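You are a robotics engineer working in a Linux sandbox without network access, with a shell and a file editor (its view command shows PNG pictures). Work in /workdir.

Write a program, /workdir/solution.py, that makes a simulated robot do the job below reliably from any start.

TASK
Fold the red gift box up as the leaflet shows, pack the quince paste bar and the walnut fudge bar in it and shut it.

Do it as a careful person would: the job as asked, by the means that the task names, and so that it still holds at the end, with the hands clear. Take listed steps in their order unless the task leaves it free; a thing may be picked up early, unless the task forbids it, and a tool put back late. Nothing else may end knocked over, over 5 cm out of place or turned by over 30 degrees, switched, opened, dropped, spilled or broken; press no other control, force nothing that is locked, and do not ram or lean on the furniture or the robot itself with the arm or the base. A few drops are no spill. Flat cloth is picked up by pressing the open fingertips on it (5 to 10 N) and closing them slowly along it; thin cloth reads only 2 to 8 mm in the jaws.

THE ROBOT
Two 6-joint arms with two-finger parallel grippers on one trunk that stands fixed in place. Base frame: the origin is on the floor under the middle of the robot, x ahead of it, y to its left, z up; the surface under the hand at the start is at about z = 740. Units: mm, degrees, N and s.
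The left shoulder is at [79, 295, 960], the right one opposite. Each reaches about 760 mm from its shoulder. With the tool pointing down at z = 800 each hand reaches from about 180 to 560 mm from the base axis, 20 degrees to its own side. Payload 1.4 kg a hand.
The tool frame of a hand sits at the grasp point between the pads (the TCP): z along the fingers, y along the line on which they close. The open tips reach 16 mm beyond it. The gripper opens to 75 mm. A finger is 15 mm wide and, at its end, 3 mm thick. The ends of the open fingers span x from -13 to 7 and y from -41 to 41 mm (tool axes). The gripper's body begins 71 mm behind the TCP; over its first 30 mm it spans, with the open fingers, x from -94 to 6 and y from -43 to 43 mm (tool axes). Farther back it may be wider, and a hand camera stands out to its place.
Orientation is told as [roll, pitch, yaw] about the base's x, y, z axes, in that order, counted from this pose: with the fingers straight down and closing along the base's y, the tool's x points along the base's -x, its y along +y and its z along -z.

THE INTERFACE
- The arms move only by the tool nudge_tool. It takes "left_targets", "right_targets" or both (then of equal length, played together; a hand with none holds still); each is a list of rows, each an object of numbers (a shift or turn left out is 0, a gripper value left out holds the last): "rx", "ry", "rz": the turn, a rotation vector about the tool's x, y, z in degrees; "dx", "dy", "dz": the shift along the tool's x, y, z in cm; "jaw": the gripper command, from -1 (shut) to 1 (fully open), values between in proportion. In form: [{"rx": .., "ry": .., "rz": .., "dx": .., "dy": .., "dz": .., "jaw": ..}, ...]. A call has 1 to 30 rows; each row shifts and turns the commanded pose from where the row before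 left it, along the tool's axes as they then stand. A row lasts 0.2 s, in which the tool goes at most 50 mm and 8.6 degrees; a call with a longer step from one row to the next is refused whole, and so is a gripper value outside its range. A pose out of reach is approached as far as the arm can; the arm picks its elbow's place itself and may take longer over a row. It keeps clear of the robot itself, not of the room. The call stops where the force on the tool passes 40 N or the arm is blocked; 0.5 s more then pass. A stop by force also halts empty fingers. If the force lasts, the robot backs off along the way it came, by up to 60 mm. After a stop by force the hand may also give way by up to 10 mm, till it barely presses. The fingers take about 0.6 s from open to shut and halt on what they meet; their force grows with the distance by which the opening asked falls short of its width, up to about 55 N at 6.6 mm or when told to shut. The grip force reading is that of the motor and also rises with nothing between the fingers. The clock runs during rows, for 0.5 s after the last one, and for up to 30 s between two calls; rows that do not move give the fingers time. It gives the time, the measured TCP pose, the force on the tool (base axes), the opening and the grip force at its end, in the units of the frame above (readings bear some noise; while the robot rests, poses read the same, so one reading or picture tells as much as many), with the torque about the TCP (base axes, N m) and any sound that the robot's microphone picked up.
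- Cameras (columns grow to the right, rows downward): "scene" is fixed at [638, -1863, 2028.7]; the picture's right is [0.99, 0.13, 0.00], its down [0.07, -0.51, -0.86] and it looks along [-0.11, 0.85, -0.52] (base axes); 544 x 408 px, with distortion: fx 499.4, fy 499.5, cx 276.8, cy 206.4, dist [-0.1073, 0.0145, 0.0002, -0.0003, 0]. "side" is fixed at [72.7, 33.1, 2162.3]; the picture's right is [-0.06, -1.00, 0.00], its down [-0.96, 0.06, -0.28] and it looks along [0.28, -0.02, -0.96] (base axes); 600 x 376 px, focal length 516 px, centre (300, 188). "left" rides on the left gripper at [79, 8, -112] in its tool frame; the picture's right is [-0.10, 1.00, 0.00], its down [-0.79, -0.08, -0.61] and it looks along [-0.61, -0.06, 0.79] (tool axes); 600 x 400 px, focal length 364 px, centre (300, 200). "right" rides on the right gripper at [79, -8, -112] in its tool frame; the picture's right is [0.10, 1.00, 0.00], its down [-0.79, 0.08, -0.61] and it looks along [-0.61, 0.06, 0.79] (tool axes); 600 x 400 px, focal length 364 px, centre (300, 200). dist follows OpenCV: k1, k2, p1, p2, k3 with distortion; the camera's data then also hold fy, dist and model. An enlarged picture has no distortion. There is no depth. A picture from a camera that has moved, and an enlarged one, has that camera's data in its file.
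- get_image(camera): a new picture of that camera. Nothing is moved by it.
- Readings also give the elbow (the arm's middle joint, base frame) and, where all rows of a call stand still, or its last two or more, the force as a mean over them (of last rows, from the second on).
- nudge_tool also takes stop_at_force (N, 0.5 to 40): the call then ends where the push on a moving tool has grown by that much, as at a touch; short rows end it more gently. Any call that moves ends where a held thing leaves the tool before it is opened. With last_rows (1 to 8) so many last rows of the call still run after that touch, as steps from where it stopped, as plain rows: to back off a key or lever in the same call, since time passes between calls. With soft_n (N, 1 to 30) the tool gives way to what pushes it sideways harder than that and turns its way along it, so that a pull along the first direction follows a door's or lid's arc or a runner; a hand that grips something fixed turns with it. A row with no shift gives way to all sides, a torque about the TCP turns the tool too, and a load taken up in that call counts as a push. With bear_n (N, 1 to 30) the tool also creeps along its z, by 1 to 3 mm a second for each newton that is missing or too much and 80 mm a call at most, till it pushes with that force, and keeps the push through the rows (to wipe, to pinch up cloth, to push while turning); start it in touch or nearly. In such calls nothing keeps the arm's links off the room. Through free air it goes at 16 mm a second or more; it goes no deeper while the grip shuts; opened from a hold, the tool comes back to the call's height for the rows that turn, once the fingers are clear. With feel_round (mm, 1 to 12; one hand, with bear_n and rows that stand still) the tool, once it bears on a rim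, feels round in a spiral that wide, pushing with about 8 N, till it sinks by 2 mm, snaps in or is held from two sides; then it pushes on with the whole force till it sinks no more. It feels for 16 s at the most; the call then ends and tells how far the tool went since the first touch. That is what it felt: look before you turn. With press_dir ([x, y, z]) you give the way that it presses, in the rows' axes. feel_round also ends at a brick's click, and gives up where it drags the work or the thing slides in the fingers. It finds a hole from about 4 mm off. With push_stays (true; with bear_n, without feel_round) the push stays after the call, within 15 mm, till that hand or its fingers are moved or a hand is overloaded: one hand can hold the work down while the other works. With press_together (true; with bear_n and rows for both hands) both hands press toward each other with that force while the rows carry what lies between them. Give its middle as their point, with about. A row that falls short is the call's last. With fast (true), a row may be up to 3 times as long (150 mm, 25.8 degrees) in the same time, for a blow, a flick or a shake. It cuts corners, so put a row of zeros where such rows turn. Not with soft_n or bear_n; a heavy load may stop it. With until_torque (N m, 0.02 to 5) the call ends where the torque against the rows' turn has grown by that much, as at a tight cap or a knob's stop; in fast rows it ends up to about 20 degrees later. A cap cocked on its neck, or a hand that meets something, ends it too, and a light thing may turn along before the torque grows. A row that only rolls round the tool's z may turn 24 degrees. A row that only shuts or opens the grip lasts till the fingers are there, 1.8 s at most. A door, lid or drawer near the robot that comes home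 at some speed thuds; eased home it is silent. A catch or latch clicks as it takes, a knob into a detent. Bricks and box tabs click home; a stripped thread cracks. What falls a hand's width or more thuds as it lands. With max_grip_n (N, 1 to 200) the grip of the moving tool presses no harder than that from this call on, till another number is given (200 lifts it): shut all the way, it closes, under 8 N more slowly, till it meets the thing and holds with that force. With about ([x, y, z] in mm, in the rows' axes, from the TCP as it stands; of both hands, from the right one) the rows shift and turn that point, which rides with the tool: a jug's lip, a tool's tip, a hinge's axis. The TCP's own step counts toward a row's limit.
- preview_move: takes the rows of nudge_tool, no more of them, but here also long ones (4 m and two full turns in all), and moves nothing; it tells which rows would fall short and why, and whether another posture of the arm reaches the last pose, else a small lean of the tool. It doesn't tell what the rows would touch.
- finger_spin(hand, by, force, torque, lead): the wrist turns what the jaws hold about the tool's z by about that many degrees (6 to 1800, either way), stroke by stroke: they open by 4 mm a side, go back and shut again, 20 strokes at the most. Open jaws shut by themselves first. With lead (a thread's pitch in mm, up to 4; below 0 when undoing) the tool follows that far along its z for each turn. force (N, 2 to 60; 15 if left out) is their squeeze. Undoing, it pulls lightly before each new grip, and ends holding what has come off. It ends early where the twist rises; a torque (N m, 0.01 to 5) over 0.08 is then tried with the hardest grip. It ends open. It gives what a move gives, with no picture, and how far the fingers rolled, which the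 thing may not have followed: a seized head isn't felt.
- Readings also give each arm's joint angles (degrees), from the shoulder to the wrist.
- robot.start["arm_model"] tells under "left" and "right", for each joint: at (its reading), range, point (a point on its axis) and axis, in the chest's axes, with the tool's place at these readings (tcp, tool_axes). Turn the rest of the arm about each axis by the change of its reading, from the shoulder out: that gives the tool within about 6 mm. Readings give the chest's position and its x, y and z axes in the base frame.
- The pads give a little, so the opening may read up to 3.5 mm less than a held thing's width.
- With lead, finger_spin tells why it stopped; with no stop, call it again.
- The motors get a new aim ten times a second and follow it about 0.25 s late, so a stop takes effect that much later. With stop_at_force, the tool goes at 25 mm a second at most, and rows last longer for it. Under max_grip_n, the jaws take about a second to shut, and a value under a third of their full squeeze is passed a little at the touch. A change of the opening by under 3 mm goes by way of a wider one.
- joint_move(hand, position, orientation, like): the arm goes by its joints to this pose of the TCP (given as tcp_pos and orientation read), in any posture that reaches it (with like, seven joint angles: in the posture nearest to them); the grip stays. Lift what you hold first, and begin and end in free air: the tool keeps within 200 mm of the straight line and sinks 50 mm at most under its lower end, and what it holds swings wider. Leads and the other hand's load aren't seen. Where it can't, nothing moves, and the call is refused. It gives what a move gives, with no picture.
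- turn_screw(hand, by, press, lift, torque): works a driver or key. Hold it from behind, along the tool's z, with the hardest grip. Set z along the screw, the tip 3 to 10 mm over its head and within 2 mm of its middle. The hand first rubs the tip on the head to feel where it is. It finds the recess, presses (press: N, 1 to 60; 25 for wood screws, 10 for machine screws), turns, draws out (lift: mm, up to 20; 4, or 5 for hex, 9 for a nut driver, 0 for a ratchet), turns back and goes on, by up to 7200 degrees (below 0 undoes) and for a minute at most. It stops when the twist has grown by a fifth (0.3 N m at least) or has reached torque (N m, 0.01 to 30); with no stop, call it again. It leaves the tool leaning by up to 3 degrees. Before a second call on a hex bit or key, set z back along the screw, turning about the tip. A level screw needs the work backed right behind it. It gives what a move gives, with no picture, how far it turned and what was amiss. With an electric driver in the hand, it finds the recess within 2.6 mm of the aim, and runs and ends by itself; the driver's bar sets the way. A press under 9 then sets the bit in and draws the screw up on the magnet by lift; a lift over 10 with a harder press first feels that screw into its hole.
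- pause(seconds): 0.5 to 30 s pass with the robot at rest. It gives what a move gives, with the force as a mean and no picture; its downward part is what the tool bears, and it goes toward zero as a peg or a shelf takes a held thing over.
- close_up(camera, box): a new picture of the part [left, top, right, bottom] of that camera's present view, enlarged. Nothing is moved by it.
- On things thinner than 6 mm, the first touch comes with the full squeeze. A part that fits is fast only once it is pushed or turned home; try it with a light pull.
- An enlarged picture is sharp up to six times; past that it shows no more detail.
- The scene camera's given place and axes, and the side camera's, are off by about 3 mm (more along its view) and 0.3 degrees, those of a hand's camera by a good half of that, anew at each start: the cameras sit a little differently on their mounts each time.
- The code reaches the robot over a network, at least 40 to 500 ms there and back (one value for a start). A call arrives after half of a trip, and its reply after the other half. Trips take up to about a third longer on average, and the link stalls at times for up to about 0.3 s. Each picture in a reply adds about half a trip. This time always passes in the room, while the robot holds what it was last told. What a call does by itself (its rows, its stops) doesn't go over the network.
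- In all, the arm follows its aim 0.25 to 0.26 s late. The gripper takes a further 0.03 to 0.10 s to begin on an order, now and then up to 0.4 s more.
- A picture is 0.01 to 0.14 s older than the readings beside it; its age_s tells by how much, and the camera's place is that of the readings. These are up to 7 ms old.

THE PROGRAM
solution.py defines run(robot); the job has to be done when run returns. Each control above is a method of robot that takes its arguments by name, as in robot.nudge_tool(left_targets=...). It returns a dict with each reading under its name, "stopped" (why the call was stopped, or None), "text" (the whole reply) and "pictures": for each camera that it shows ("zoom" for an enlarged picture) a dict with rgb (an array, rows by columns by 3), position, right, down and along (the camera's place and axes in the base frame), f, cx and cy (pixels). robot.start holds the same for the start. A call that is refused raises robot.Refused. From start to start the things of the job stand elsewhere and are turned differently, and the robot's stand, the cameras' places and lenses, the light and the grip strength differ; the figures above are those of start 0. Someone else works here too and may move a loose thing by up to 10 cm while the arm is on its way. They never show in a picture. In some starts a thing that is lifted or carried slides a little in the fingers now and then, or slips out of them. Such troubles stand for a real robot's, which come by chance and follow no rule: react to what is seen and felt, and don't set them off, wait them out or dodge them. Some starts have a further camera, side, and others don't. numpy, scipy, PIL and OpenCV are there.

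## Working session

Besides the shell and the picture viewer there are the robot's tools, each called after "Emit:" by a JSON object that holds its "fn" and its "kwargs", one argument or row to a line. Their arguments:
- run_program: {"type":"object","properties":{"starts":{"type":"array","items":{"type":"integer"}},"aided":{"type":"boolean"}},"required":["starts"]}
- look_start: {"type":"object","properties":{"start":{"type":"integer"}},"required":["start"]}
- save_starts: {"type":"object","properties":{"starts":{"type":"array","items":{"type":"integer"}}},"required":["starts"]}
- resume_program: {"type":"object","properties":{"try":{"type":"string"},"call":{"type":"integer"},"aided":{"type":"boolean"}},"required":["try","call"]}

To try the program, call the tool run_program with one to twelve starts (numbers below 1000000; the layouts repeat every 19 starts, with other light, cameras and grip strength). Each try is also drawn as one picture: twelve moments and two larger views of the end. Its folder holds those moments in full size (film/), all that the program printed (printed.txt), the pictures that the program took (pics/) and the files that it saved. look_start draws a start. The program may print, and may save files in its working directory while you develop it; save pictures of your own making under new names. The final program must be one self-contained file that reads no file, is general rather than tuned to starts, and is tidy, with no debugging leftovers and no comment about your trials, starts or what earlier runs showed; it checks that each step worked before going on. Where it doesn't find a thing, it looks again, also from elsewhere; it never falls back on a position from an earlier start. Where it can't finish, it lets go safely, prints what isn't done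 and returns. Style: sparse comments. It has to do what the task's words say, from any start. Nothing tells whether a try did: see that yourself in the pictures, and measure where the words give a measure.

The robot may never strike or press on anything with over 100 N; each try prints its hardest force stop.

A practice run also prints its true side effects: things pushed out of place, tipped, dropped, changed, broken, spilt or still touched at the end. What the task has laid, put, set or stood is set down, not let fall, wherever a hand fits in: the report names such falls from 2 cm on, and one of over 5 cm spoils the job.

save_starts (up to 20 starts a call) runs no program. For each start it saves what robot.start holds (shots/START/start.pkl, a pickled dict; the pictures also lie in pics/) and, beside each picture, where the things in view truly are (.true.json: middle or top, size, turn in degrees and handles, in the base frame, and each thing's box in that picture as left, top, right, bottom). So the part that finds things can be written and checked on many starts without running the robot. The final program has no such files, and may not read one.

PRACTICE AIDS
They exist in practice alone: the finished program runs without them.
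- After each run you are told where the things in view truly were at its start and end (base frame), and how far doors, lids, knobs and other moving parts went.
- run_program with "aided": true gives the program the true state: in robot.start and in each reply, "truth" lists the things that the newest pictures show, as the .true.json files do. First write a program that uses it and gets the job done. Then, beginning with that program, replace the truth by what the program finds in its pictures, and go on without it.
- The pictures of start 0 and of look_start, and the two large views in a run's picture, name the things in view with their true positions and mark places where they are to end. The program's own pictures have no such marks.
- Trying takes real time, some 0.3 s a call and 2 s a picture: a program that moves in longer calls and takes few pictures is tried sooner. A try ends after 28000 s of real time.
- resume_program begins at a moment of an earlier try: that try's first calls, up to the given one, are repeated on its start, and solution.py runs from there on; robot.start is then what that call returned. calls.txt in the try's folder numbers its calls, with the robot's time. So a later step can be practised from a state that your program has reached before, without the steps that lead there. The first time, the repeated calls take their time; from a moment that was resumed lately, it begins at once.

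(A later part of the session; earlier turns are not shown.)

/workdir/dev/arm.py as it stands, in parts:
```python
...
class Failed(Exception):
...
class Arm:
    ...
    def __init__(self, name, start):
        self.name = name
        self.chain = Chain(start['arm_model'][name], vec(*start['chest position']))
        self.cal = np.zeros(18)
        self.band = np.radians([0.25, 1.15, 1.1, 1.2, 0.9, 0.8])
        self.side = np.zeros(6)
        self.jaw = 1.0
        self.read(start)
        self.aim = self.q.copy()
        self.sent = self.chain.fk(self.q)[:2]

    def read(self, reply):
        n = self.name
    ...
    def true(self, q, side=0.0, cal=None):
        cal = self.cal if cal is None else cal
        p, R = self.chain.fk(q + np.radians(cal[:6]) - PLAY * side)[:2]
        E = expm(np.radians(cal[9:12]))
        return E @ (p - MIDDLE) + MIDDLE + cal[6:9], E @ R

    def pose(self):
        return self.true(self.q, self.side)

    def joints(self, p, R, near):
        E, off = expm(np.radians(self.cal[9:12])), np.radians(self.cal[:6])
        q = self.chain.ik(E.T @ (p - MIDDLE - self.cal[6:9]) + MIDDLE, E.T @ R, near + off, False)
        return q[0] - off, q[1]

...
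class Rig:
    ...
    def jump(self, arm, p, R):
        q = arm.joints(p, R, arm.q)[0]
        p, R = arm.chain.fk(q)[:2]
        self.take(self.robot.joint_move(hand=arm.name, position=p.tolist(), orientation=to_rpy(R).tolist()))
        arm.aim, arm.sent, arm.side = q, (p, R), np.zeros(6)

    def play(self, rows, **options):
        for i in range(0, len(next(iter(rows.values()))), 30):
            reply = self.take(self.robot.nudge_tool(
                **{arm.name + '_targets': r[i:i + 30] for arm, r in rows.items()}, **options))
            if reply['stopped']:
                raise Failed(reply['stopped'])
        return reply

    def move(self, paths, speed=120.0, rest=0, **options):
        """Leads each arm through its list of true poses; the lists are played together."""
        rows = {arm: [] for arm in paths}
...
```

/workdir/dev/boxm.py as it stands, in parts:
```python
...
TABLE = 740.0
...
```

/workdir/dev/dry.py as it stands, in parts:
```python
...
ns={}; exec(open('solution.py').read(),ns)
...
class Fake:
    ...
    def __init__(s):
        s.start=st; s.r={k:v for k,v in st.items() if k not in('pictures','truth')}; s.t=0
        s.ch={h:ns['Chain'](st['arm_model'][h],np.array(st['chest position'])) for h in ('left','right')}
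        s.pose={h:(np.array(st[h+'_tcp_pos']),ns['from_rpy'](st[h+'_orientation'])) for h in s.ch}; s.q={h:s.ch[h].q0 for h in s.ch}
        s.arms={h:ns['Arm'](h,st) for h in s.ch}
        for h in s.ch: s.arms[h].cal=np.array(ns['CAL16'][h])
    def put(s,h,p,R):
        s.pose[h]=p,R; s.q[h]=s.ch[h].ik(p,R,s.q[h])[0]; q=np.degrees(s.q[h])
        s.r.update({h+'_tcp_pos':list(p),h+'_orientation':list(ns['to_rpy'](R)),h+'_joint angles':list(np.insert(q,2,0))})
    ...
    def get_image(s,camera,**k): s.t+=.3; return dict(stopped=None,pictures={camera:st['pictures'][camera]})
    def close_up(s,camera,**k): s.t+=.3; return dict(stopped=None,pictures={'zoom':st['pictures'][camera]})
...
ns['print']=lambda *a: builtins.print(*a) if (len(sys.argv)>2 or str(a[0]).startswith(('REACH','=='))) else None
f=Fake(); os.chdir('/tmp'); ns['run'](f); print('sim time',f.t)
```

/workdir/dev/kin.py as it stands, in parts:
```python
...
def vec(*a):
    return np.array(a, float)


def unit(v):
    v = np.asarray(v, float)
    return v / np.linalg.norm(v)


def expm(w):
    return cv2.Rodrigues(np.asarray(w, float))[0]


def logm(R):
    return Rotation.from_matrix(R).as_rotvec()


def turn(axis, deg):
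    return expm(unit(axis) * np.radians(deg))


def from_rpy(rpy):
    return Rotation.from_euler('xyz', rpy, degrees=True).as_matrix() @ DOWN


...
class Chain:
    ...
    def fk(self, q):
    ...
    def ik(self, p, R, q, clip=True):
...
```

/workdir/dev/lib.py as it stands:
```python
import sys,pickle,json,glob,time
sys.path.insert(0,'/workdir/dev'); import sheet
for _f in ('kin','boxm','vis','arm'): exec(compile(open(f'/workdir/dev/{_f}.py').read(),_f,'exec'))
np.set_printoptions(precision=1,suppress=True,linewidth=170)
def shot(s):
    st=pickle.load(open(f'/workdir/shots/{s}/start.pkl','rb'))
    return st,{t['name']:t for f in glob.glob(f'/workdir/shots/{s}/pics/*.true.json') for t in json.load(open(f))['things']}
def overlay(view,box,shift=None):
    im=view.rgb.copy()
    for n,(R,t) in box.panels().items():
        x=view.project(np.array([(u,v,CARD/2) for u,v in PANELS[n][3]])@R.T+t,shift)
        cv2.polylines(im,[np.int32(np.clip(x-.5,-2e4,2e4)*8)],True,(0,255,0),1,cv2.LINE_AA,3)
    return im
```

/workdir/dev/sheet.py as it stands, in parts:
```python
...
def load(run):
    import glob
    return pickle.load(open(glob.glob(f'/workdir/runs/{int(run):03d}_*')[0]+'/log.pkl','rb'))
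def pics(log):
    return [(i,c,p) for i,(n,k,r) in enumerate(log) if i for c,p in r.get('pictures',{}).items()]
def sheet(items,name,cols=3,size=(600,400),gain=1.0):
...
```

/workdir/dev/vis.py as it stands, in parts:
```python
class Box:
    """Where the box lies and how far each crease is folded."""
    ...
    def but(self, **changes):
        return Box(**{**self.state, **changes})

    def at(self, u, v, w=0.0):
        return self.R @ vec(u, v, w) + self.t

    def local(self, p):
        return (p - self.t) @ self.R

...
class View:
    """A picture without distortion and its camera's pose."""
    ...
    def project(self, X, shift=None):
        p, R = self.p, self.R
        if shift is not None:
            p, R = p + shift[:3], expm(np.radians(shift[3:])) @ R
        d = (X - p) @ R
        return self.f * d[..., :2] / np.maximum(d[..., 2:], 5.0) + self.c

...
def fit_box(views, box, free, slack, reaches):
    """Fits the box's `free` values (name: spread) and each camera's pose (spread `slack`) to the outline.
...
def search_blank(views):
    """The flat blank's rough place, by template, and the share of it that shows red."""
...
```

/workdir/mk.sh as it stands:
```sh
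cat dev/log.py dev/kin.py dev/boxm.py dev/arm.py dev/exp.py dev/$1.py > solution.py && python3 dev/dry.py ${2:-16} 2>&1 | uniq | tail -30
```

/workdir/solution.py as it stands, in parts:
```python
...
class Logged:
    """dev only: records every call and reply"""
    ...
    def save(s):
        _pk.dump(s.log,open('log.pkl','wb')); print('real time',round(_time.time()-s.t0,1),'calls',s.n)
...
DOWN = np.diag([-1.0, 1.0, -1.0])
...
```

```bash
cd /workdir; python3 - <<'E'
s=open('dev/arm.py').read()
s=s.replace("""        self.sent = self.chain.fk(self.q)[:2]

    def read(""","""        self.sent = p, R = self.chain.fk(self.q)[:2]
        view = View(start['pictures'][name])
        self.mount = R.T @ (view.p - p), R.T @ view.R

    def read(""")
s=s.replace("""    def joints(self, p, R, near):""","""    def camera(self, q, side=0.0, cal=None):
        cal = self.cal if cal is None else cal
        p, R = self.true(q, side, cal)
        return p + R @ (self.mount[0] + cal[12:15]), R @ self.mount[1] @ expm(np.radians(cal[15:]))

    def aimed(self, eye, at, roll=0.0):
        \"\"\"The tool pose that puts the camera at `eye`, looking at `at`.\"\"\"
        z = unit(at - eye)
        x = unit(np.cross(vec(0, 0, 1), z))
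        R = np.c_[x, np.cross(z, x), z] @ turn((0, 0, 1), roll) @ self.mount[1].T
        return eye - R @ self.mount[0], R

    def joints(self, p, R, near):""")
s=s.replace("""            if reply['stopped']:
                raise Failed(reply['stopped'])
""","""            if reply['stopped']:
                raise Failed(reply['stopped'])
            if 'out of reach' in reply['text']:
                raise Failed([l for l in reply['text'].split('\\n') if 'out of reach' in l][0])
""")
s+='''
    def look(self, arm):
        view = View(self.robot.get_image(camera=arm.name)['pictures'][arm.name])
        R = view.R @ arm.mount[1].T
        view.arm, view.side = arm, arm.side.copy()
        view.q = arm.chain.ik(view.p - R @ arm.mount[0], R, arm.q, False)[0]
        view.p, view.R = arm.camera(view.q, view.side)
        return view


CAL_SPREAD = vec(3, 3, 3, 4, 3, 3, 12, 12, 12, 1, 1, 1, 1.7, 1.7, 1.7, 0.2, 0.2, 0.2)


def sight(view, box):
    """The camera's pose in the flat blank's frame, from the blank's outline; None if it isn't seen well."""
    box, shifts, close = fit_box([view], box, dict(x=40, y=40, yaw=10), (25, 5), (40, 30, 20, 12, 8, 5, 3, 3))
    if sum(close.values()) >= 110:
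        return box.local(view.p + shifts[0, :3]), box.R.T @ expm(np.radians(shifts[0, 3:])) @ view.R


def calibrate(sights, box, spread=(30, 30, 3)):
    """Fits both arms' errors and the blank's place to the sights. Returns the blank and each sight's miss."""
    arms = list(dict.fromkeys(view.arm for view, _ in sights))

    def unpack(x):
        return (box.but(**{n: box[n] + d * s for n, d, s in zip(('x', 'y', 'yaw'), x, spread)}),
                dict(zip(arms, x[3:].reshape(-1, 18) * CAL_SPREAD)))

    def errors(x):
        model, cals = unpack(x)
        out = []
        for view, (p, R) in sights:
            p1, R1 = view.arm.camera(view.q, view.side, cals[view.arm])
            p2, R2 = model.at(*p), model.R @ R
            out.append(np.r_[p1 - p2 + (R1 - R2)[:, 2] * 160, np.degrees(logm(R1 @ R2.T)) * 4])
        return np.r_[np.ravel(out), 0.7 * x]

    fit = least_squares(errors, np.zeros(3 + 18 * len(arms)))
    box, cals = unpack(fit.x)
    for arm in arms:
        arm.cal = cals[arm]
    return box, np.linalg.norm(fit.fun[:6 * len(sights)].reshape(-1, 6), axis=1)
'''
open('dev/arm.py','w').write(s)
E
sed -i 's#dev/boxm.py dev/arm.py#dev/boxm.py dev/vis.py dev/arm.py#' mk.sh
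cat > dev/t8.py <<'E'
from lib import *
log=sheet.load(4); st=log[0][2]; rig=Rig(type('R',(),{'start':st})); arms={a.name:a for a in rig.arms}
box=Box(363,-12,-96); S=[]
for i,c,p in sheet.pics(log)[:48]:
    a=arms[c]; r=log[i-1][2]; a.read(r); qc=a.chain.ik(r['cmd'][1],r['cmd'][2],a.q)[0]; a.side=np.tanh(np.degrees(qc-a.q)*3)
    rig.robot=type('R',(),{'get_image':staticmethod(lambda camera:log[i][2])})
    v=rig.look(a); t=time.time(); b,sc=search_blank([v]); t1=time.time()
    s=sight(v,box); s2=sight(v,b) if b else None
    pp,RR=a.chain.fk(v.q)[:2]
    print(i,c,pp,np.degrees(v.q),'%.2f'%sc,s and s[0],s2 and s2[0],'%.1f %.1f'%(t1-t,time.time()-t1))
    if s: S.append((v,s))
pickle.dump([(v.arm.name,v.q,v.side,s) for v,s in S],open('/workdir/dev/s8.pkl','wb'))
b,m=calibrate(S,box); print(b.state,m); print([a.cal for a in rig.arms])
E
cd dev; python3 t8.py
```

```text
4 left [350.  145.6 856.8] [ 25.2   1.6 136.2   9.7  84.6   0.7] 0.50 [-210.8 -152.5  169.3] [-210.8 -152.5  169.3] 1.3 1.1
6 left [486.2 128.3 869.8] [ 21.5  19.  118.2   6.2  73.9 -84.2] 0.51 [-272.7   76.5  204.1] [-272.7   76.5  204.1] 1.4 1.1
8 left [489.9 143.6 865.1] [ 22.6  19.2 120.1   3.8  82.  -86.1] 0.53 [-279.6   69.9  211.7] [-279.6   69.9  211.7] 1.6 1.2
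10 left [413.3   8.2 895.2] [ 41.8  32.2  82.8  44.6  87.7 -33.8] 0.46 [-124.3   -4.6  239.4] [-124.3   -4.6  239.4] 1.3 0.9
12 left [308.  151.2 872.9] [ 46.7   3.7 130.   31.4 109.1 -35. ] 0.52 [-224.3 -144.1  238.4] [-224.3 -144.1  238.4] 1.4 1.6
14 left [311.4 157.7 869.4] [ 44.1   3.6 130.2  30.7 107.2 -33.6] 0.50 [-230.4 -143.7  233.4] [-230.4 -143.7  233.4] 1.3 1.3
16 left [348.5 -56.5 879.4] [46.6 53.5 49.7 75.6 87.9 42.7] 0.53 [ 46.5 -96.  245.9] [ 46.5 -96.  245.9] 1.3 1.0
18 left [322.  107.1 880.6] [ 47.9  18.  108.9  46.4 117.8  18.5] 0.43 [-115.4 -173.6  218.1] [-115.3 -173.6  218.2] 1.2 0.9
20 left [329.1  99.7 895.4] [ 47.9  18.2 105.   49.3 118.   19.1] 0.43 [-108.3 -166.8  231.6] [-108.2 -166.8  231.6] 1.2 1.3
22 left [304.7 105.2 860.5] [ 38.6  18.7 109.8  46.4  94.   14.6] 0.59 [-134.  -166.2  221.6] [-134.  -166.2  221.6] 1.3 1.0
24 left [433.3 -30.3 861.9] [36.8 48.5 63.2 50.8 78.4  9.7] 0.37 [-51.4 -23.  202.2] [-51.4 -23.  202.2] 1.2 0.9
26 left [437.6 -17.7 849.9] [39.2 52.2 57.9 56.2 87.6  1. ] 0.41 [-62.  -14.9 197.9] [-62.  -14.9 197.9] 1.3 1.0
28 left [300.7  -6.3 844.2] [ 50.8  16.4 121.2  11.6  87.6   0.1] 0.46 [ -93.8 -151.8  160.5] [ -93.8 -151.8  160.5] 1.2 0.9
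30 left [492.6 134.5 888.3] [ 27.2  40.3  71.5  59.7  93.2 -69. ] 0.61 [-238.2   94.6  265. ] [-238.2   94.6  265. ] 1.3 1.1
32 left [481.3 139.9 867.7] [ 30.1  40.   78.6  54.6 101.1 -68.6] 0.49 [-228.5   81.6  253.4] [-228.5   81.6  253.4] 1.3 1.0
34 left [317.7  41.9 839.9] [ 57.6  30.1 102.8  44.  106.5 -49.3] 0.40 None None 1.2 0.8
36 left [416.4 127.2 859.2] [ 25.9  14.5 119.8  20.7  75.8 -73.8] 0.65 [-263.    15.8  200.1] [-263.    15.8  200.1] 1.2 1.3
38 left [419.2 136.7 863.1] [ 23.6  12.4 122.6  17.9  73.6 -75.6] 0.65 [-273.8   15.8  199.1] [-273.8   15.8  199.1] 1.2 1.1
40 left [363.3  73.6 831.9] [26.9 38.5 90.1 51.4 73.3 23.9] 0.51 [-113.6  -85.3  204.1] [-113.5  -85.3  204.1] 1.6 1.0
42 left [351.3 135.9 827.8] [ 25.4  14.  126.2  18.3  80.3  -5.8] 0.61 [-211.5 -130.7  159.2] [-211.5 -130.7  159.2] 1.3 1.0
44 left [364.2 125.5 842.8] [ 25.7  14.1 122.5  20.3  80.4  -3.2] 0.57 [-201.9 -118.9  170.6] [-201.9 -118.9  170.6] 1.2 0.9
46 left [472.1 132.4 873.1] [11.6 44.  72.  56.3 64.5 14.2] 0.36 [-196.6   -2.6  226.5] [-196.6   -2.6  226.5] 1.1 0.7
48 left [281.9 -12.  867.1] [ 66.8  19.7 112.8  27.7 108.9 -41. ] 0.35 [ -81.5 -121.4  228.3] [ -81.5 -121.4  228.4] 1.1 0.8
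50 left [282.2 -13.4 866.8] [ 66.4  19.5 112.7  27.6 107.6 -41.7] 0.34 [ -80.2 -119.1  228.1] [ -80.2 -119.1  228.1] 1.4 0.8
53 right [297.5 -42.5 836.7] [ 46.8  14.  123.7  21.2  99.   42.4] 0.44 [  73.  -186.1  170.3] [  73.  -186.1  170.3] 1.1 1.0
55 right [344.5  33.8 885.6] [44.7 30.6 87.5 50.6 92.  77.2] 0.53 [ -64.4 -130.   247.9] [ -64.5 -130.   247.9] 1.2 0.8
57 right [337.7  32.9 881.4] [44.8 31.3 87.4 51.6 90.6 76.4] 0.55 [ -61.4 -133.2  246.9] [ -61.6 -133.2  246.7] 1.1 0.9
59 right [321.5 -48.1 855.2] [ 45.8  20.4 108.5  44.4 108.7  82. ] 0.51 [  -9.7 -155.6  197.4] [  -9.7 -155.6  197.5] 1.2 0.9
61 right [310.4 -44.7 855. ] [ 47.1  20.6 108.2  45.  107.6  76.4] 0.54 [  -2.4 -168.   197.9] [  -2.4 -168.   197.9] 1.2 1.0
63 right [311.7 -53.1 878.1] [ 46.3  14.5 111.1  44.4 108.2  76. ] 0.51 [   7.5 -172.5  219.3] [   7.5 -172.5  219.3] 1.2 1.0
65 right [416.8 -93.9 836.9] [ 36.3  42.3  79.9  59.   92.5 -59.6] 0.48 None None 1.2 1.0
67 right [ 423.1 -123.4  833.2] [ 19.5  15.3 140.  -16.5  59.9 -84.7] 0.31 [234.5  79.5 151.4] [234.4  79.5 151.4] 1.2 0.8
69 right [ 428.6 -123.5  851.1] [ 20.   12.4 141.1 -18.3  61.8 -84.5] 0.31 [236.1  80.8 171. ] [236.1  80.8 171. ] 1.1 0.7
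71 right [342.7 -82.2 871.4] [ 37.6  11.9 117.3  27.8  87.  -11.6] 0.40 [169.3 -83.8 200.4] [169.4 -83.8 200.5] 1.2 0.9
73 right [338.8 -88.5 884. ] [ 37.8  -0.1 132.3  14.6  80.4 -47.1] 0.26 [199.2 -39.3 207. ] [199.2 -39.3 207.1] 1.1 0.6
75 right [349.4 -87.8 890.8] [ 35.9   3.7 124.7  23.   77.6 -51.3] 0.29 [194.6 -18.7 218.6] [194.6 -18.7 218.6] 1.0 0.9
77 right [322.   -3.9 865.1] [ 48.1  22.8 103.6  33.8  90.    4. ] 0.36 [  85.3 -117.4  201.4] [  85.3 -117.4  201.4] 1.2 0.8
79 right [316.9 -65.3 851.5] [ 36.2  14.9 118.5  33.4  91.1  67.8] 0.45 [  44.9 -149.3  213.6] [  44.9 -149.3  213.6] 1.2 1.0
81 right [326.2 -70.6 857.5] [ 32.9  13.2 120.4  30.2  87.2  65.2] 0.43 [  57.1 -139.4  219.6] [  57.1 -139.4  219.6] 1.0 1.1
83 right [312.9 -54.4 865.3] [ 49.4  16.2 113.1  33.4  97.9 -12.5] 0.43 [ 134.8 -113.5  207. ] [ 134.7 -113.6  207. ] 1.2 1.0
85 right [322.1 -33.  861. ] [ 56.1  10.3 129.5   9.3 101.4 -55.6] 0.26 [130.4 -59.1 210. ] [130.4 -59.1 210. ] 1.2 0.8
87 right [323.7 -22.8 860.6] [ 56.5  13.5 124.   14.2 101.3 -52.3] 0.25 [117.1 -58.5 210.5] [117.  -58.4 210.6] 1.2 0.7
89 right [327.7 -60.6 854.2] [ 40.   10.  125.6  20.4  98.9  59.4] 0.40 [  52.8 -160.8  192.1] [  52.8 -160.8  192.1] 1.2 1.0
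91 right [459.  -59.  852.7] [ 26.3  42.6  75.2  54.2  62.7 -72.9] 0.44 [146.5 136.4 176.5] [146.4 136.5 176.5] 1.2 0.8
93 right [456.3 -61.6 833.5] [ 24.5  42.1  81.6  47.7  57.9 -75.9] 0.45 [153.5 138.1 148.7] [153.4 138.2 148.7] 1.3 0.8
95 right [368.9 -33.1 893.1] [ 24.6  21.5 109.8  27.8  61.1  60.5] 0.40 [ 67.2 -84.7 259.4] [ 67.2 -84.6 259.4] 1.3 1.2
97 right [297.5   7.7 901.2] [44.  29.5 86.2 64.6 85.2 75.4] 0.63 [ -36.  -150.6  279. ] [ -36.  -150.6  279. ] 1.2 1.1
99 right [289.3   8.6 898.5] [44.  29.3 87.7 64.3 82.9 76.7] 0.60 [ -36.1 -153.3  278.6] [ -36.2 -153.3  278.6] 1.3 1.2
{'x': np.float64(375.0188772023072), 'y': np.float64(-4.637477427624315), 'yaw': np.float64(-95.49464630545408)} [1.  1.9 1.4 2.  1.2 1.2 2.  0.9 2.  1.5 1.5 1.4 2.6 0.8 2.4 2.  0.8 1.  1.8 1.6 1.7 1.8 2.4 1.6 2.8 2.  1.3 1.5 1.5 2.4 2.  2.  1.3 1.  2.8 1.3 0.9 1.4 1.2 1.1 1.6 1.3
 1.3 1.8 1.7 1.9]
[array([-0.6,  1.3,  0.5, -2.9,  1.4,  1.3,  2.7,  2.3, 10.7, -0.1, -1. , -0.1,  2.6, -0.7, -3.4, -0.2,  0.1,  0.1]), array([ 0.9,  0.7,  0.6, -6.7, -1. ,  0.1, -4.6, -3.5,  7.9, -0.4, -0.5,  0.1, -0.3, -1.1, -1.5, -0. ,  0.2,  0.2])]
```

```bash
cd /workdir/dev; cat > t9.py <<'E'
from lib import *
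items=[]
for s in range(19):
    st,T=shot(s); v=View(st['pictures']['side'])
    x,y=np.meshgrid(np.arange(950,50,-2.5),np.arange(650,-650,-2.5),indexing='ij')
    px=v.project(np.dstack([x,y,np.full_like(x,740)])).astype('f4')-.5
    im=cv2.remap(v.rgb,px[...,0],px[...,1],cv2.INTER_LINEAR)
    for X in range(100,1000,100): cv2.line(im,(0,int((950-X)/2.5)),(8,int((950-X)/2.5)),(255,255,0)); 
    for X in (200,400,600): cv2.line(im,(250,int((950-X)/2.5)),(270,int((950-X)/2.5)),(0,255,0))
    cv2.line(im,(260,0),(260,360),(0,255,0))
    items.append((s,im))
sheet.sheet(items,'s',5,(390,270),1.2)
E
python3 t9.py
```

```text
(no output)
```

View /workdir/pics/s.png

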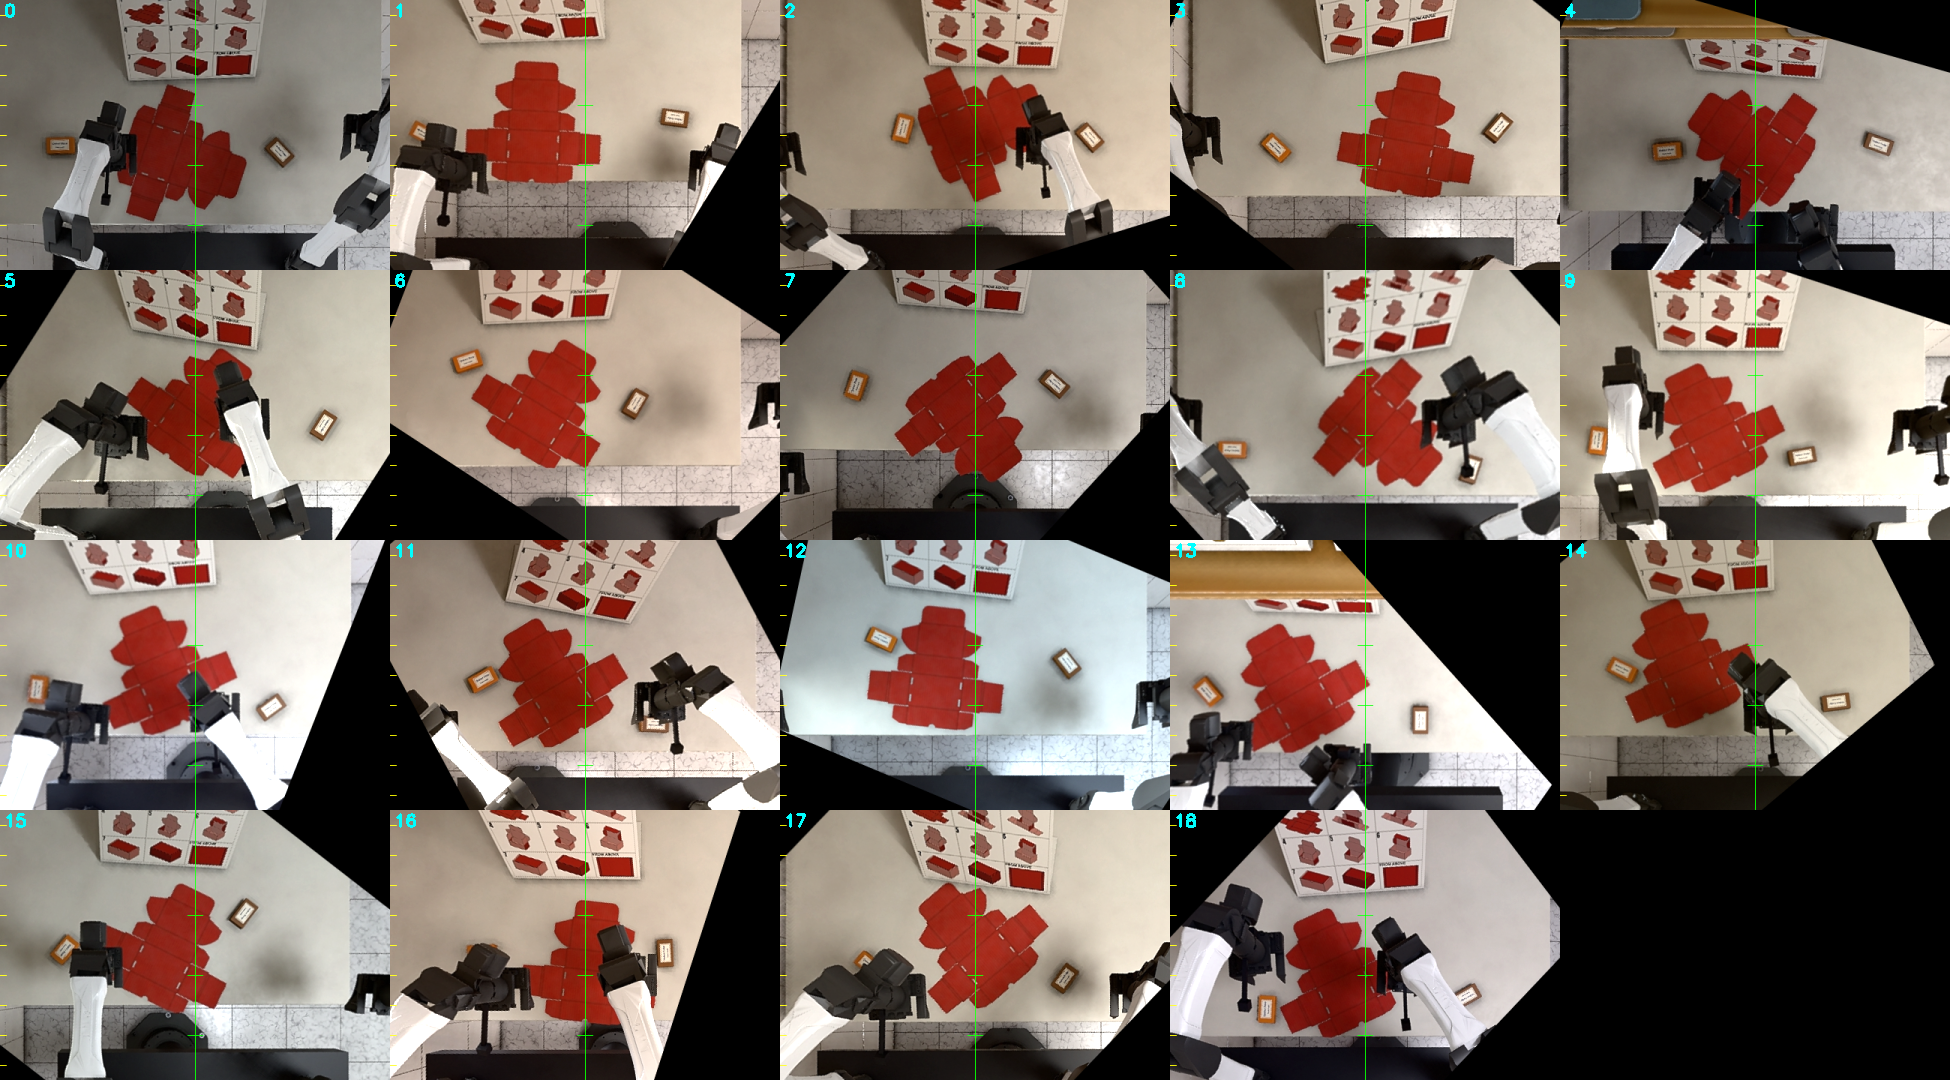

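```bash
cd /workdir; cat >> dev/arm.py <<'E'


SURVEY = [(65, 90, 35, 380), (15, 75, -70, 290), (50, 112, 70, 290), (55, 66, -60, 290), (15, 103, 0, 270), (52, 66, 45, 290)]


def survey_joints(arm, at, wrist, distance):
    """Joints with the given wrist angles that put `at` in the middle of the picture."""
    def miss(q):
        p, R = arm.camera(np.r_[q, np.radians(wrist)])
        return p + R[:, 2] * distance - at
    return np.r_[least_squares(miss, np.radians([25, 20, 100])).x, np.radians(wrist)]
E
cat > dev/exp.py <<'E'


np.set_printoptions(precision=1,suppress=True,linewidth=170)
SHORT={'front wall':'front','back wall':'back','lid':'lid','tuck flap':'tuck'}
for _s,_n in (('left','L'),('right','R')):
    for _a,_b in (('front ear','fear'),('back ear','bear'),('lid wing','wing'),('outer wall','outer'),('wall top','top'),('inner wall','inner')): SHORT[_s+' '+_a]=_b+_n
def truth(r):
    out={}
    for t in r.get('truth',[]):
        if t['name']=='red gift box': out['box']=(t['centre'],t['yaw'],t['tilt'])
        elif 'now' in t: out[SHORT[t['name'][13:]]]=t['now']
        elif 'bar' in t['name']: out[t['name'].split()[0]]=(t['centre'],t['yaw'])
    return out
def tool(z,x):
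    z=unit(z); x=unit(vec(*x)-z*(z@vec(*x))); return np.c_[x,np.cross(z,x),z]
def run(robot):
    robot=Logged(robot)
    try: go(robot)
    finally: robot.save()
DRY=False
class X:
    """experiment helper: works in the true box frame"""
    def __init__(s,robot):
        s.robot=robot; s.T={}
        if STATE:
            import base64,zlib
            d=_pk.loads(zlib.decompress(base64.b64decode(STATE))); now=robot.start
            for c in d['start']['pictures'].values(): c['rgb']=np.zeros((8,8,3),'u1')
            robot.start=d['start']; s.rig=Rig(robot); s.T=d['T']; robot.n=d['n']
            for a in s.rig.arms: a.__dict__.update(d[a.name])
        else: s.rig=Rig(robot)
        s.L,s.R=s.rig.arms; s.off={a:vec(0,0,16) for a in s.rig.arms}
        s.upd(robot.start); s.frame()
        take=s.rig.take
        def tk(r): s.upd(r); return take(r)
        s.rig.take=tk
    def mark(s,name):
        st={k:v for k,v in s.robot.start.items() if k not in('truth','pictures','text')}
        st['pictures']={c:{k:v for k,v in p.items() if k!='rgb'} for c,p in s.robot.start['pictures'].items()}
        d=dict(start=st,T=s.T,n=s.robot.n,**{a.name:{k:getattr(a,k) for k in('cal','side','jaw','aim','sent','q')} for a in s.rig.arms})
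        _pk.dump(d,open(f'mark_{name}.pkl','wb')); print('MARK',name,s.robot.n)
    def home(s):
        for a,k in ((s.L,1),(s.R,-1)): s.rig.jump(a,vec(330,k*300,930),DOWN)
    def survey(s):
        s.home(); c,y,_=s.T['box']; box=Box(c[0],c[1],y); S=[]
        for a,k in ((s.L,1),(s.R,-1)):
            for *w,d in SURVEY:
                q=survey_joints(a,box.at(0,20),w,d); P=a.true(q)
                if DRY: print('== survey',a.name,P[0],np.degrees(q))
                s.rig.move({a:[P]},200)
                if DRY: continue
                v=s.rig.look(a); t=sight(v,box)
                if t: S.append((v,t))
                else: print('no sight',a.name,w)
            s.rig.move({a:[(vec(330,k*300,930),DOWN)]},200)
        if not DRY:
            b,m=calibrate(S,box,(.3,.3,.3)); print('cal',b.state,m,[a.cal.round(2).tolist() for a in s.rig.arms])
    def upd(s,r):
        s.T.update(truth(r))
    def frame(s):
        if 'box' in s.T: c,y,_=s.T['box']; s.B=turn([0,0,1],y); s.b=vec(c[0],c[1],740)
    def W(s,u,v,w): return s.B@vec(u,v,w)+s.b
    def tool(s,z,x): return tool(s.B@vec(*z),s.B@vec(*x))
    def P(s,a,uvw,Rt): return s.W(*uvw)-Rt@s.off[a],Rt
    def mv(s,a,pts,Rt,speed=120,tag=None,**k):
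        s.rig.move({a:[s.P(a,p,Rt) for p in pts]},speed,**k)
        if tag is not None: s.st(a,tag)
    def st(s,a,tag=''):
        p,Rt=a.pose(); tip=s.B.T@(p+Rt@s.off[a]-s.b); p2,R2=a.true(a.aim); t2=s.B.T@(p2+R2@s.off[a]-s.b)
        snd=[l for l in s.rig.last.get('text','').split('\n') if 'sound' in l or 'click' in l or 'heard' in l]
        print(tag,a.name[0],s.robot.n,'tip',tip.round(),'err',(t2-tip).round(),'F',(s.B.T@a.force).round(),'|',s.state(),*snd)
    def state(s):
        return ' '.join(f'{k}={v:.0f}' for k,v in s.T.items() if k not in('quince','walnut','box') and abs(v)>1.5)+' box %d,%d,%d %d %d'%(*s.T['box'][0],*s.T['box'][1:])
    def look(s,c=(0,0,20),w=220,cam='side'):
        c0=s.robot.start['pictures'][cam]; d=s.W(*c)-c0['position']; z=d@c0['along']
        x=c0['cx']+c0['f']*(d@c0['right'])/z; y=c0['cy']+c0['f']*(d@c0['down'])/z; w=w*c0['f']/z
        W,H=(600,376) if cam=='side' else (544,408)
        s.upd(s.robot.close_up(camera=cam,box=[max(0,int(x-w)),max(0,int(y-.66*w)),min(W,int(x+w)),min(H,int(y+.66*w))])); print('   look',s.state())
    def pause(s,t,a,tag=''):
        s.rig.take(s.robot.pause(seconds=t)); s.st(a,f'{tag} +{t}s')
E
cat > mk.sh <<'E'
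# mk.sh eN START [RUN MARK]
python3 - "$@" <<'P'
import sys,glob,base64,zlib,pickle
a=sys.argv[1:]; st=''
if len(a)>2:
    f=glob.glob(f'runs/{int(a[2]):03d}_*/mark_{a[3]}.pkl')[0]; b=open(f,'rb').read(); st=base64.b64encode(zlib.compress(b)).decode(); print('resume',f.split('/')[1],'call',pickle.loads(b)['n'])
open('solution.py','w').write(f'STATE={st!r}\n'+''.join(open(f'dev/{n}.py').read() for n in ('log','kin','boxm','vis','arm','exp',a[0])))
P
python3 dev/dry.py $2 2>&1 | uniq | tail -${TAIL:-30}
E
python3 - <<'E'
s=open('/workdir/dev/dry.py').read()
s=s.replace("        for h in s.ch: s.arms[h].cal=np.array(ns['CAL16'][h])\n","""        if ns['STATE']:
            import base64,zlib
            d=pickle.loads(zlib.decompress(base64.b64decode(ns['STATE'])))
            for h in s.ch: s.q[h]=d[h]['aim']; s.put(h,*d[h]['sent']); s.arms[h].cal=d[h]['cal']
""").replace("f=Fake();","ns['DRY']=True; f=Fake();")
open('/workdir/dev/dry.py','w').write(s)
E
cat > dev/e6.py <<'E'
def go(robot):
    x=X(robot); L,R=x.L,x.R; x.survey(); x.look((0,30,0),260); x.mark('cal')
    # drags
    for tag,jaw,z,depth in (('closed vertical',-1,(0,0.1,-1),-8),('open vertical',1,(0,0.1,-1),-8),('open hard',1,(0,0.1,-1),-20),('open light',1,(0,0.1,-1),-2)):
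        x.frame(); L.jaw=jaw; Rl=x.tool(z,(0,-1,0))
        x.mv(L,[(0,20,50)],Rl); x.mv(L,[(0,20,10),(0,20,depth)],Rl,60,'== '+tag)
        x.mv(L,[(30,20,depth)],Rl,40,'drag')
        if jaw>0:
            R2=turn([0,0,1],8 if 'hard' not in tag else -8)@Rl; x.mv(L,[(30,20,depth)],R2,40,'turn')
        else: R2=Rl
        x.mv(L,[(30,20,50)],R2,100,'up')
    x.look((0,30,0),260); x.mark('dragged')
E
sh mk.sh e6 12
```

```text
== survey left [307.1 132.7 928. ] [ 29.3  14.  100.6  65.   90.   35. ]
== survey left [419.6 260.6 814.2] [  5.8  16.9 127.3  15.   75.  -70. ]
== survey left [346.4  67.1 816.9] [ 42.9  34.1  97.6  50.  112.   70. ]
== survey left [428.6 263.1 814.3] [  0.6  39.1  91.   55.   66.  -60. ]
== survey left [354.7 176.2 807. ] [ 29.5  16.3 129.5  15.  103.    0. ]
== survey left [385.1 138.1 872.9] [11.2 29.7 98.2 52.  66.  45. ]
== survey right [304.7  54.8 909.4] [52.  37.9 69.5 65.  90.  35. ]
== survey right [478.9  -5.4 805.4] [ 34.8  40.5  95.3  15.   75.  -70. ]
== survey right [322.9 142.4 805.5] [ 61.9  55.   63.6  50.  112.   70. ]
== survey right [484.1  -6.  802.6] [ 31.1  59.6  55.5  55.   66.  -60. ]
== survey right [374.8  44.7 790.8] [ 52.2  39.7  98.3  15.  103.    0. ]
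== survey right [376.6  77.1 855.3] [38.7 50.9 65.7 52.  66.  45. ]
== closed vertical l 19 tip [ -2.  14. -21.] err [ 2.  6. 13.] F [ 0. -1.  0.] |  box 442,135,741 -96 0
== open vertical l 23 tip [ -3.  14. -20.] err [ 3.  6. 12.] F [ 0. -1.  0.] |  box 442,135,741 -96 0
== open hard l 28 tip [ -2.  13. -32.] err [ 2.  7. 12.] F [ 0. -1.  0.] |  box 442,135,741 -96 0
== open light l 33 tip [ -5.  15. -15.] err [ 5.  5. 13.] F [ 0. -1.  0.] |  box 442,135,741 -96 0
sim time 69.70000000000029
```

```bash
cd /workdir; python3 - <<'E'
s=open('dev/arm.py').read()
a=s.index('def survey_joints')
s=s[:a]+'''def survey_joints(arm, at, wrist, distance):
    """Joints with the given wrist angles that put `at` in the middle of the picture, the hand well off the table."""
    def miss(q):
        p, R = arm.camera(np.r_[q, np.radians(wrist)])
        return p + R[:, 2] * distance - at
    while True:
        q = np.r_[least_squares(miss, np.radians([25, 20, 100])).x, np.radians(wrist)]
        if arm.true(q)[0][2] > TABLE + 85 or distance > 500:
            return q
        distance += 10
'''
open('dev/arm.py','w').write(s)
E
sh mk.sh e6 12 | grep -v survey
```

```text
== closed vertical l 19 tip [ -2.  14. -21.] err [ 2.  6. 13.] F [ 0. -1.  0.] |  box 442,135,741 -96 0
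== open vertical l 23 tip [ -3.  14. -20.] err [ 3.  6. 12.] F [ 0. -1.  0.] |  box 442,135,741 -96 0
== open hard l 28 tip [ -2.  13. -32.] err [ 2.  7. 12.] F [ 0. -1.  0.] |  box 442,135,741 -96 0
== open light l 33 tip [ -5.  15. -15.] err [ 5.  5. 13.] F [ 0. -1.  0.] |  box 442,135,741 -96 0
sim time 68.70000000000029
```

Emit:
{"fn": "run_program", "kwargs": {
  "starts": [12],
  "aided": true
}}

```text
start 12: the program ran to its end; ended at 81 s after 49 calls; force stops 0; side effects: none; picture: runs/010_start12/film.png
truly, at the start (base frame, mm): red gift box middle [442.0, 135.0, 741.0], turned -96.0 degrees; quince paste bar middle [611.0, 311.0, 749.0], turned 65.0 degrees; red gift box inside top [446.0, 135.0, 743.0], turned -96.0 degrees; walnut fudge bar middle [532.0, -299.0, 749.0], turned 38.0 degrees; red gift box left inner wall middle [463.0, 326.0, 741.0], turned to 0.0 degrees (shut 90.0, open 0.0); red gift box left front ear middle [369.0, 253.0, 741.0], turned to -0.0 degrees (shut 90.0, open 0.0); red gift box left wall top middle [459.0, 291.0, 741.0], turned to 0.0 degrees (shut 90.0, open 0.0); red gift box left outer wall middle [455.0, 255.0, 741.0], turned to -0.0 degrees (shut 90.0, open 0.0)
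truly, at the end (base frame, mm): red gift box middle [442.0, 102.0, 741.0], turned -95.0 degrees; quince paste bar middle [611.0, 311.0, 749.0], turned 65.0 degrees; red gift box inside top [446.0, 102.0, 743.0], turned -95.0 degrees; walnut fudge bar middle [532.0, -299.0, 749.0], turned 38.0 degrees; red gift box back wall middle [528.0, 95.0, 741.0], turned to 0.0 degrees (shut 90.0, open 0.0); red gift box right outer wall middle [432.0, -18.0, 742.0], turned to 0.1 degrees (shut 90.0, open 0.0); red gift box front wall middle [356.0, 109.0, 742.0], turned to 0.1 degrees (shut 90.0, open 0.0); red gift box right back ear middle [518.0, -13.0, 742.0], turned to 0.0 degrees (shut 90.0, open 0.0); red gift box right front ear middle [348.0, 1.0, 742.0], turned to 0.0 degrees (shut 90.0, open 0.0); red gift box right wall top middle [429.0, -54.0, 742.0], turned to 0.0 degrees (shut 90.0, open 0.0); red gift box left outer wall middle [451.0, 223.0, 742.0], turned to 0.1 degrees (shut 90.0, open 0.0); red gift box left back ear middle [535.0, 204.0, 742.0], turned to 0.2 degrees (shut 90.0, open 0.0); red gift box lid middle [613.0, 89.0, 742.0], turned to 0.0 degrees (shut 90.0, open 0.0); red gift box right inner wall middle [427.0, -89.0, 742.0], turned to 0.0 degrees (shut 90.0, open 0.0); red gift box left front ear middle [366.0, 217.0, 742.0], turned to -0.0 degrees (shut 90.0, open 0.0); red gift box right lid wing middle [605.0, -12.0, 742.0], turned to 0.0 degrees (shut 90.0, open 0.0)
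truly, parts that move: red gift box left inner wall turns from 90 (shut) to 0 (open) degrees: 0 at the start, 0 to 0 on the way, 0 at the end; red gift box left front ear turns from 90 (shut) to 0 (open) degrees: -0 at the start, -0 to -0 on the way, -0 at the end; red gift box left wall top turns from 90 (shut) to 0 (open) degrees: 0 at the start, 0 to 0 on the way, 0 at the end; red gift box left outer wall turns from 90 (shut) to 0 (open) degrees: -0 at the start, -0 to 0.1 on the way, 0.1 at the end; red gift box front wall turns from 90 (shut) to 0 (open) degrees: 0 at the start, 0 to 0.1 on the way, 0.1 at the end; red gift box left back ear turns from 90 (shut) to 0 (open) degrees: 0 at the start, 0 to 0.2 on the way, 0.2 at the end; red gift box right front ear turns from 90 (shut) to 0 (open) degrees: -0 at the start, -0 to -0 on the way, 0 at the end; red gift box back wall turns from 90 (shut) to 0 (open) degrees: -0 at the start, -0 to -0 on the way, 0 at the end
cal {'x': np.float64(441.99837708479794), 'y': np.float64(134.99926446639904), 'yaw': np.float64(-96.01060118439071)} [2.5 5.  2.8 4.7 4.3 1.2 1.8 4.8 2.8 2.7 4.6 2.5] [[-0.39, -0.42, 0.85, -1.11, -0.28, 2.02, 0.44, -1.01, -3.9, 0.31, -0.33, 0.07, 1.05, -1.26, -3.14, -0.31, -0.08, -0.02], [0.2, 0.56, -0.05, -0.08, 0.92, -2.83, 2.15, 2.18, 0.58, -0.19, -0.59, 0.01, 2.75, -0.12, -3.1, -0.27, 0.06, 0.03]]
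   look  box 442,135,741 -96 0
MARK cal 29
== closed vertical l 31 tip [ 1. 18. -0.] err [-1.  2. -8.] F [0. 0. 5.] |  box 442,135,741 -96 0
drag l 32 tip [21. 22.  0.] err [ 9. -2. -8.] F [-4. -4.  4.] |  box 442,127,742 -96 0
up l 33 tip [23. 23. 49.] err [ 7. -3.  1.] F [-0. -1. -2.] |  box 442,126,741 -96 0
== open vertical l 35 tip [-3. 20.  0.] err [ 3. -0. -8.] F [-1. -0.  5.] |  box 442,126,741 -96 0
drag l 36 tip [23. 24.  1.] err [ 7. -4. -9.] F [-5. -6.  3.] |  box 441,116,741 -95 0
turn l 37 tip [25. 18.  1.] err [ 5.  2. -9.] F [-1.  3.  6.] |  box 441,115,741 -95 0
up l 38 tip [27. 23. 47.] err [ 3. -3.  3.] F [-0. -0. -1.] |  box 441,115,741 -95 0
== open hard l 40 tip [ 1. 18. -1.] err [ -1.   2. -19.] F [-1. -4. 10.] |  box 441,115,741 -95 0
drag l 41 tip [18. 22.  0.] err [ 12.  -2. -20.] F [-6. -5.  7.] |  box 442,103,741 -95 0
turn l 42 tip [19. 27. -0.] err [ 11.  -7. -20.] F [-5. -4.  7.] |  box 442,103,741 -95 0
up l 43 tip [29. 18. 47.] err [1. 2. 3.] F [ 0. -1. -2.] |  box 442,102,742 -95 0
== open light l 45 tip [-1. 20.  0.] err [ 1.  0. -2.] F [-0.  0.  3.] |  box 442,102,741 -95 0
drag l 46 tip [27. 20.  1.] err [ 3.  0. -3.] F [-3. -6.  1.] |  box 442,102,742 -95 0
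turn l 47 tip [28. 17.  1.] err [ 2.  3. -3.] F [1. 3. 3.] |  box 442,102,741 -95 0
up l 48 tip [30. 20. 48.] err [ 0. -0.  2.] F [ 0.  0. -1.] |  box 442,102,741 -95 0
   look  box 442,102,741 -95 0
MARK dragged 49
real time 134.3 calls 49
```

```bash
cd /workdir/dev; cat > t10.py <<'E'
from lib import *
log=sheet.load(10); st=log[0][2]; rig=Rig(type('R',(),{'start':st})); arms={a.name:a for a in rig.arms}
box=Box(442,135,-96); S=[]; ims=[]
sent={a.name:a.sent for a in rig.arms}
for i,(n,k,r) in enumerate(log[:29]):
    if n=='joint_move': sent[k['hand']]=vec(*k['position']),from_rpy(k['orientation'])
    if n=='nudge_tool':
        for h in arms:
            for w in k.get(h+'_targets',[]):
                p,R=sent[h]; sent[h]=p+R@vec(w['dx'],w['dy'],w['dz'])*10,R@expm(np.radians([w['rx'],w['ry'],w['rz']]))
        rig.take(r)
    if n=='get_image':
        a=arms[k['camera']]; qc=a.chain.ik(*sent[a.name],a.q)[0]; a.side=np.tanh(np.degrees(qc-a.q)*3)
        rig.robot=type('R',(),{'get_image':staticmethod(lambda camera:r)})
        v=rig.look(a); s=sight(v,box); S.append((v,s))
        b2,sh,cl=fit_box([v], box, dict(x=40, y=40, yaw=10), (25, 5), (40, 30, 20, 12, 8, 5, 3, 3)); ims.append((i,overlay(v,b2,sh[0])))
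        print(i,a.name,np.degrees(v.q),np.degrees(v.q-a.q),np.degrees(qc-v.q),sum(cl.values()))
b,m=calibrate(S,box,(.3,.3,.3)); print(m)
for v,(p,R) in S:
    p1,R1=v.arm.camera(v.q,v.side); p2,R2=b.at(*p),b.R@R
    print(p1-p2+(R1-R2)[:,2]*160,np.degrees(logm(R1@R2.T)),'q',np.degrees(np.linalg.lstsq(v.arm.chain.fk(v.q)[2]*vec(1,1,1,200,200,200)[:,None],np.r_[p1-p2+(R1-R2)[:,2]*136,logm(R1@R2.T)*200],rcond=None)[0]))
pickle.dump([(v.arm.name,v.q,v.side,s) for v,s in S],open('/workdir/dev/s10.pkl','wb'))
sheet.sheet(ims,'s',4,(450,300))
E
python3 t10.py
```

```text
4 left [ 29.6  14.4 100.3  65.6  89.5  34.1] [ 0.1  0.1  0.   0.2 -0.   0.7] [ 0.1  0.8 -0.8  0.8  0.5  1.9] 294
6 left [  2.3  10.8 133.2  14.3  75.3 -69.3] [-0.2  0.2 -0.  -0.5 -0.4 -1.1] [-0.2  0.4  0.6 -0.7 -1.4 -1.7] 252
8 left [ 45.   30.8 100.5  50.2 111.8  68.9] [ 0.   0.1 -0.1  0.7 -0.   1. ] [ 0.6  0.8 -0.7  1.1 -0.9  2.1] 238
10 left [ -3.3  33.7  96.2  54.7  66.2 -58.8] [-0.2  0.1 -0.1  0.7 -0.2 -1.2] [-0.1  1.3 -1.3  1.6 -1.3 -2.2] 229
12 left [ 30.3   2.4 141.7  14.4 102.   -1.1] [-0.   0.   0.2 -0.5  0.9  1. ] [ 0.4 -1.2  0.4 -0.7  2.1  2.1] 265
14 left [11.1 30.  97.6 52.9 66.5 44.9] [-0.   0.  -0.2  0.2 -0.1  0.4] [-0.4  0.8 -0.5  0.4 -1.6  1. ] 153
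17 right [52.4 37.9 69.2 65.7 90.2 35.1] [-0.  -0.1 -0.1  0.3  0.   0. ] [ 0.1  1.1 -0.8  0.6  0.9  0.8] 269
19 right [ 30.6  32.  103.8  15.   75.2 -69.2] [-0.4  0.1 -0.  -0.1 -0.7 -1.3] [-0.2  1.3  1.  -1.3 -1.3 -1.8] 295
21 right [ 65.3  48.2  70.8  50.  112.   68.9] [ 0.  -0.   0.1  0.5 -0.   1. ] [ 0.3  1.5 -1.   1.3  1.   2.1] 300
23 right [ 26.3  51.1  65.4  55.1  65.9 -59.8] [-0.3  0.2 -0.2  0.6 -0.3 -1. ] [ 0.1  1.6 -1.5  1.2 -1.  -1.1] 273
25 right [ 53.1  23.3 116.6  14.  101.8  -1.2] [-0.1 -0.1  0.4 -0.5  0.6  0.7] [ 0.5 -1.7  0.5 -0.4  2.3  2.2] 259
27 right [38.6 50.5 65.9 52.5 66.6 44.5] [-0.1 -0.1  0.1  0.4 -0.4  0.4] [-0.3  1.5 -1.4  0.8 -1.7  1.5] 184
[2.2 4.8 2.6 4.5 4.4 1.2 1.8 4.7 2.7 2.2 4.5 2.5]
[ 0.9 -0.3 -0.1] [-0.1  0.4  0.3] q [-0.2  0.4 -0.5  0.3 -0.3  0.1]
[ 1.1 -1.  -0. ] [ 0.2 -0.4 -1. ] q [ 0.1  0.1  0.1 -0.3 -0.2 -1. ]
[-1.4 -0.5  0.2] [0.1 0.1 0.5] q [ 0.2  0.1 -0.3  0.6 -0.   0.7]
[-2.3 -0.1  0.2] [-0.1  0.4 -0.9] q [ 0.   0.2 -0.3  0.9 -0.  -0.9]
[ 1.1  1.4 -0.3] [-0.1 -0.5  0.9] q [-0.1 -0.   0.3 -0.6  0.4  0.6]
[0.6 0.4 0.1] [ 0.  -0.1  0.2] q [-0.1 -0.1  0.1 -0.2  0.   0.2]
[0.6 1.4 0.6] [ 0.1 -0.   0.2] q [ 0.   0.3 -0.6  0.2 -0.1 -0.1]
[-0.8  0.1 -0.9] [-0.2 -0.2  1.1] q [-0.   0.   0.1  0.  -0.3 -1.2]
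[-0.3 -1.1 -0.2] [ 0.   0.2 -0.6] q [-0.1 -0.   0.   0.3 -0.1  0.6]
[-0.2 -0.3  0.1] [-0.2  0.1  0.5] q [ 0.   0.3 -0.6  0.7  0.1 -0.5]
[ 1.8  0.2 -0.1] [ 0.1 -0.6 -0.9] q [ 0.1  0.1  0.1 -0.5  0.8  0.7]
[-1.1 -0.3  0.5] [ 0.2  0.4 -0.3] q [-0.1 -0.2  0.5 -0.2 -0.4  0.3]
```

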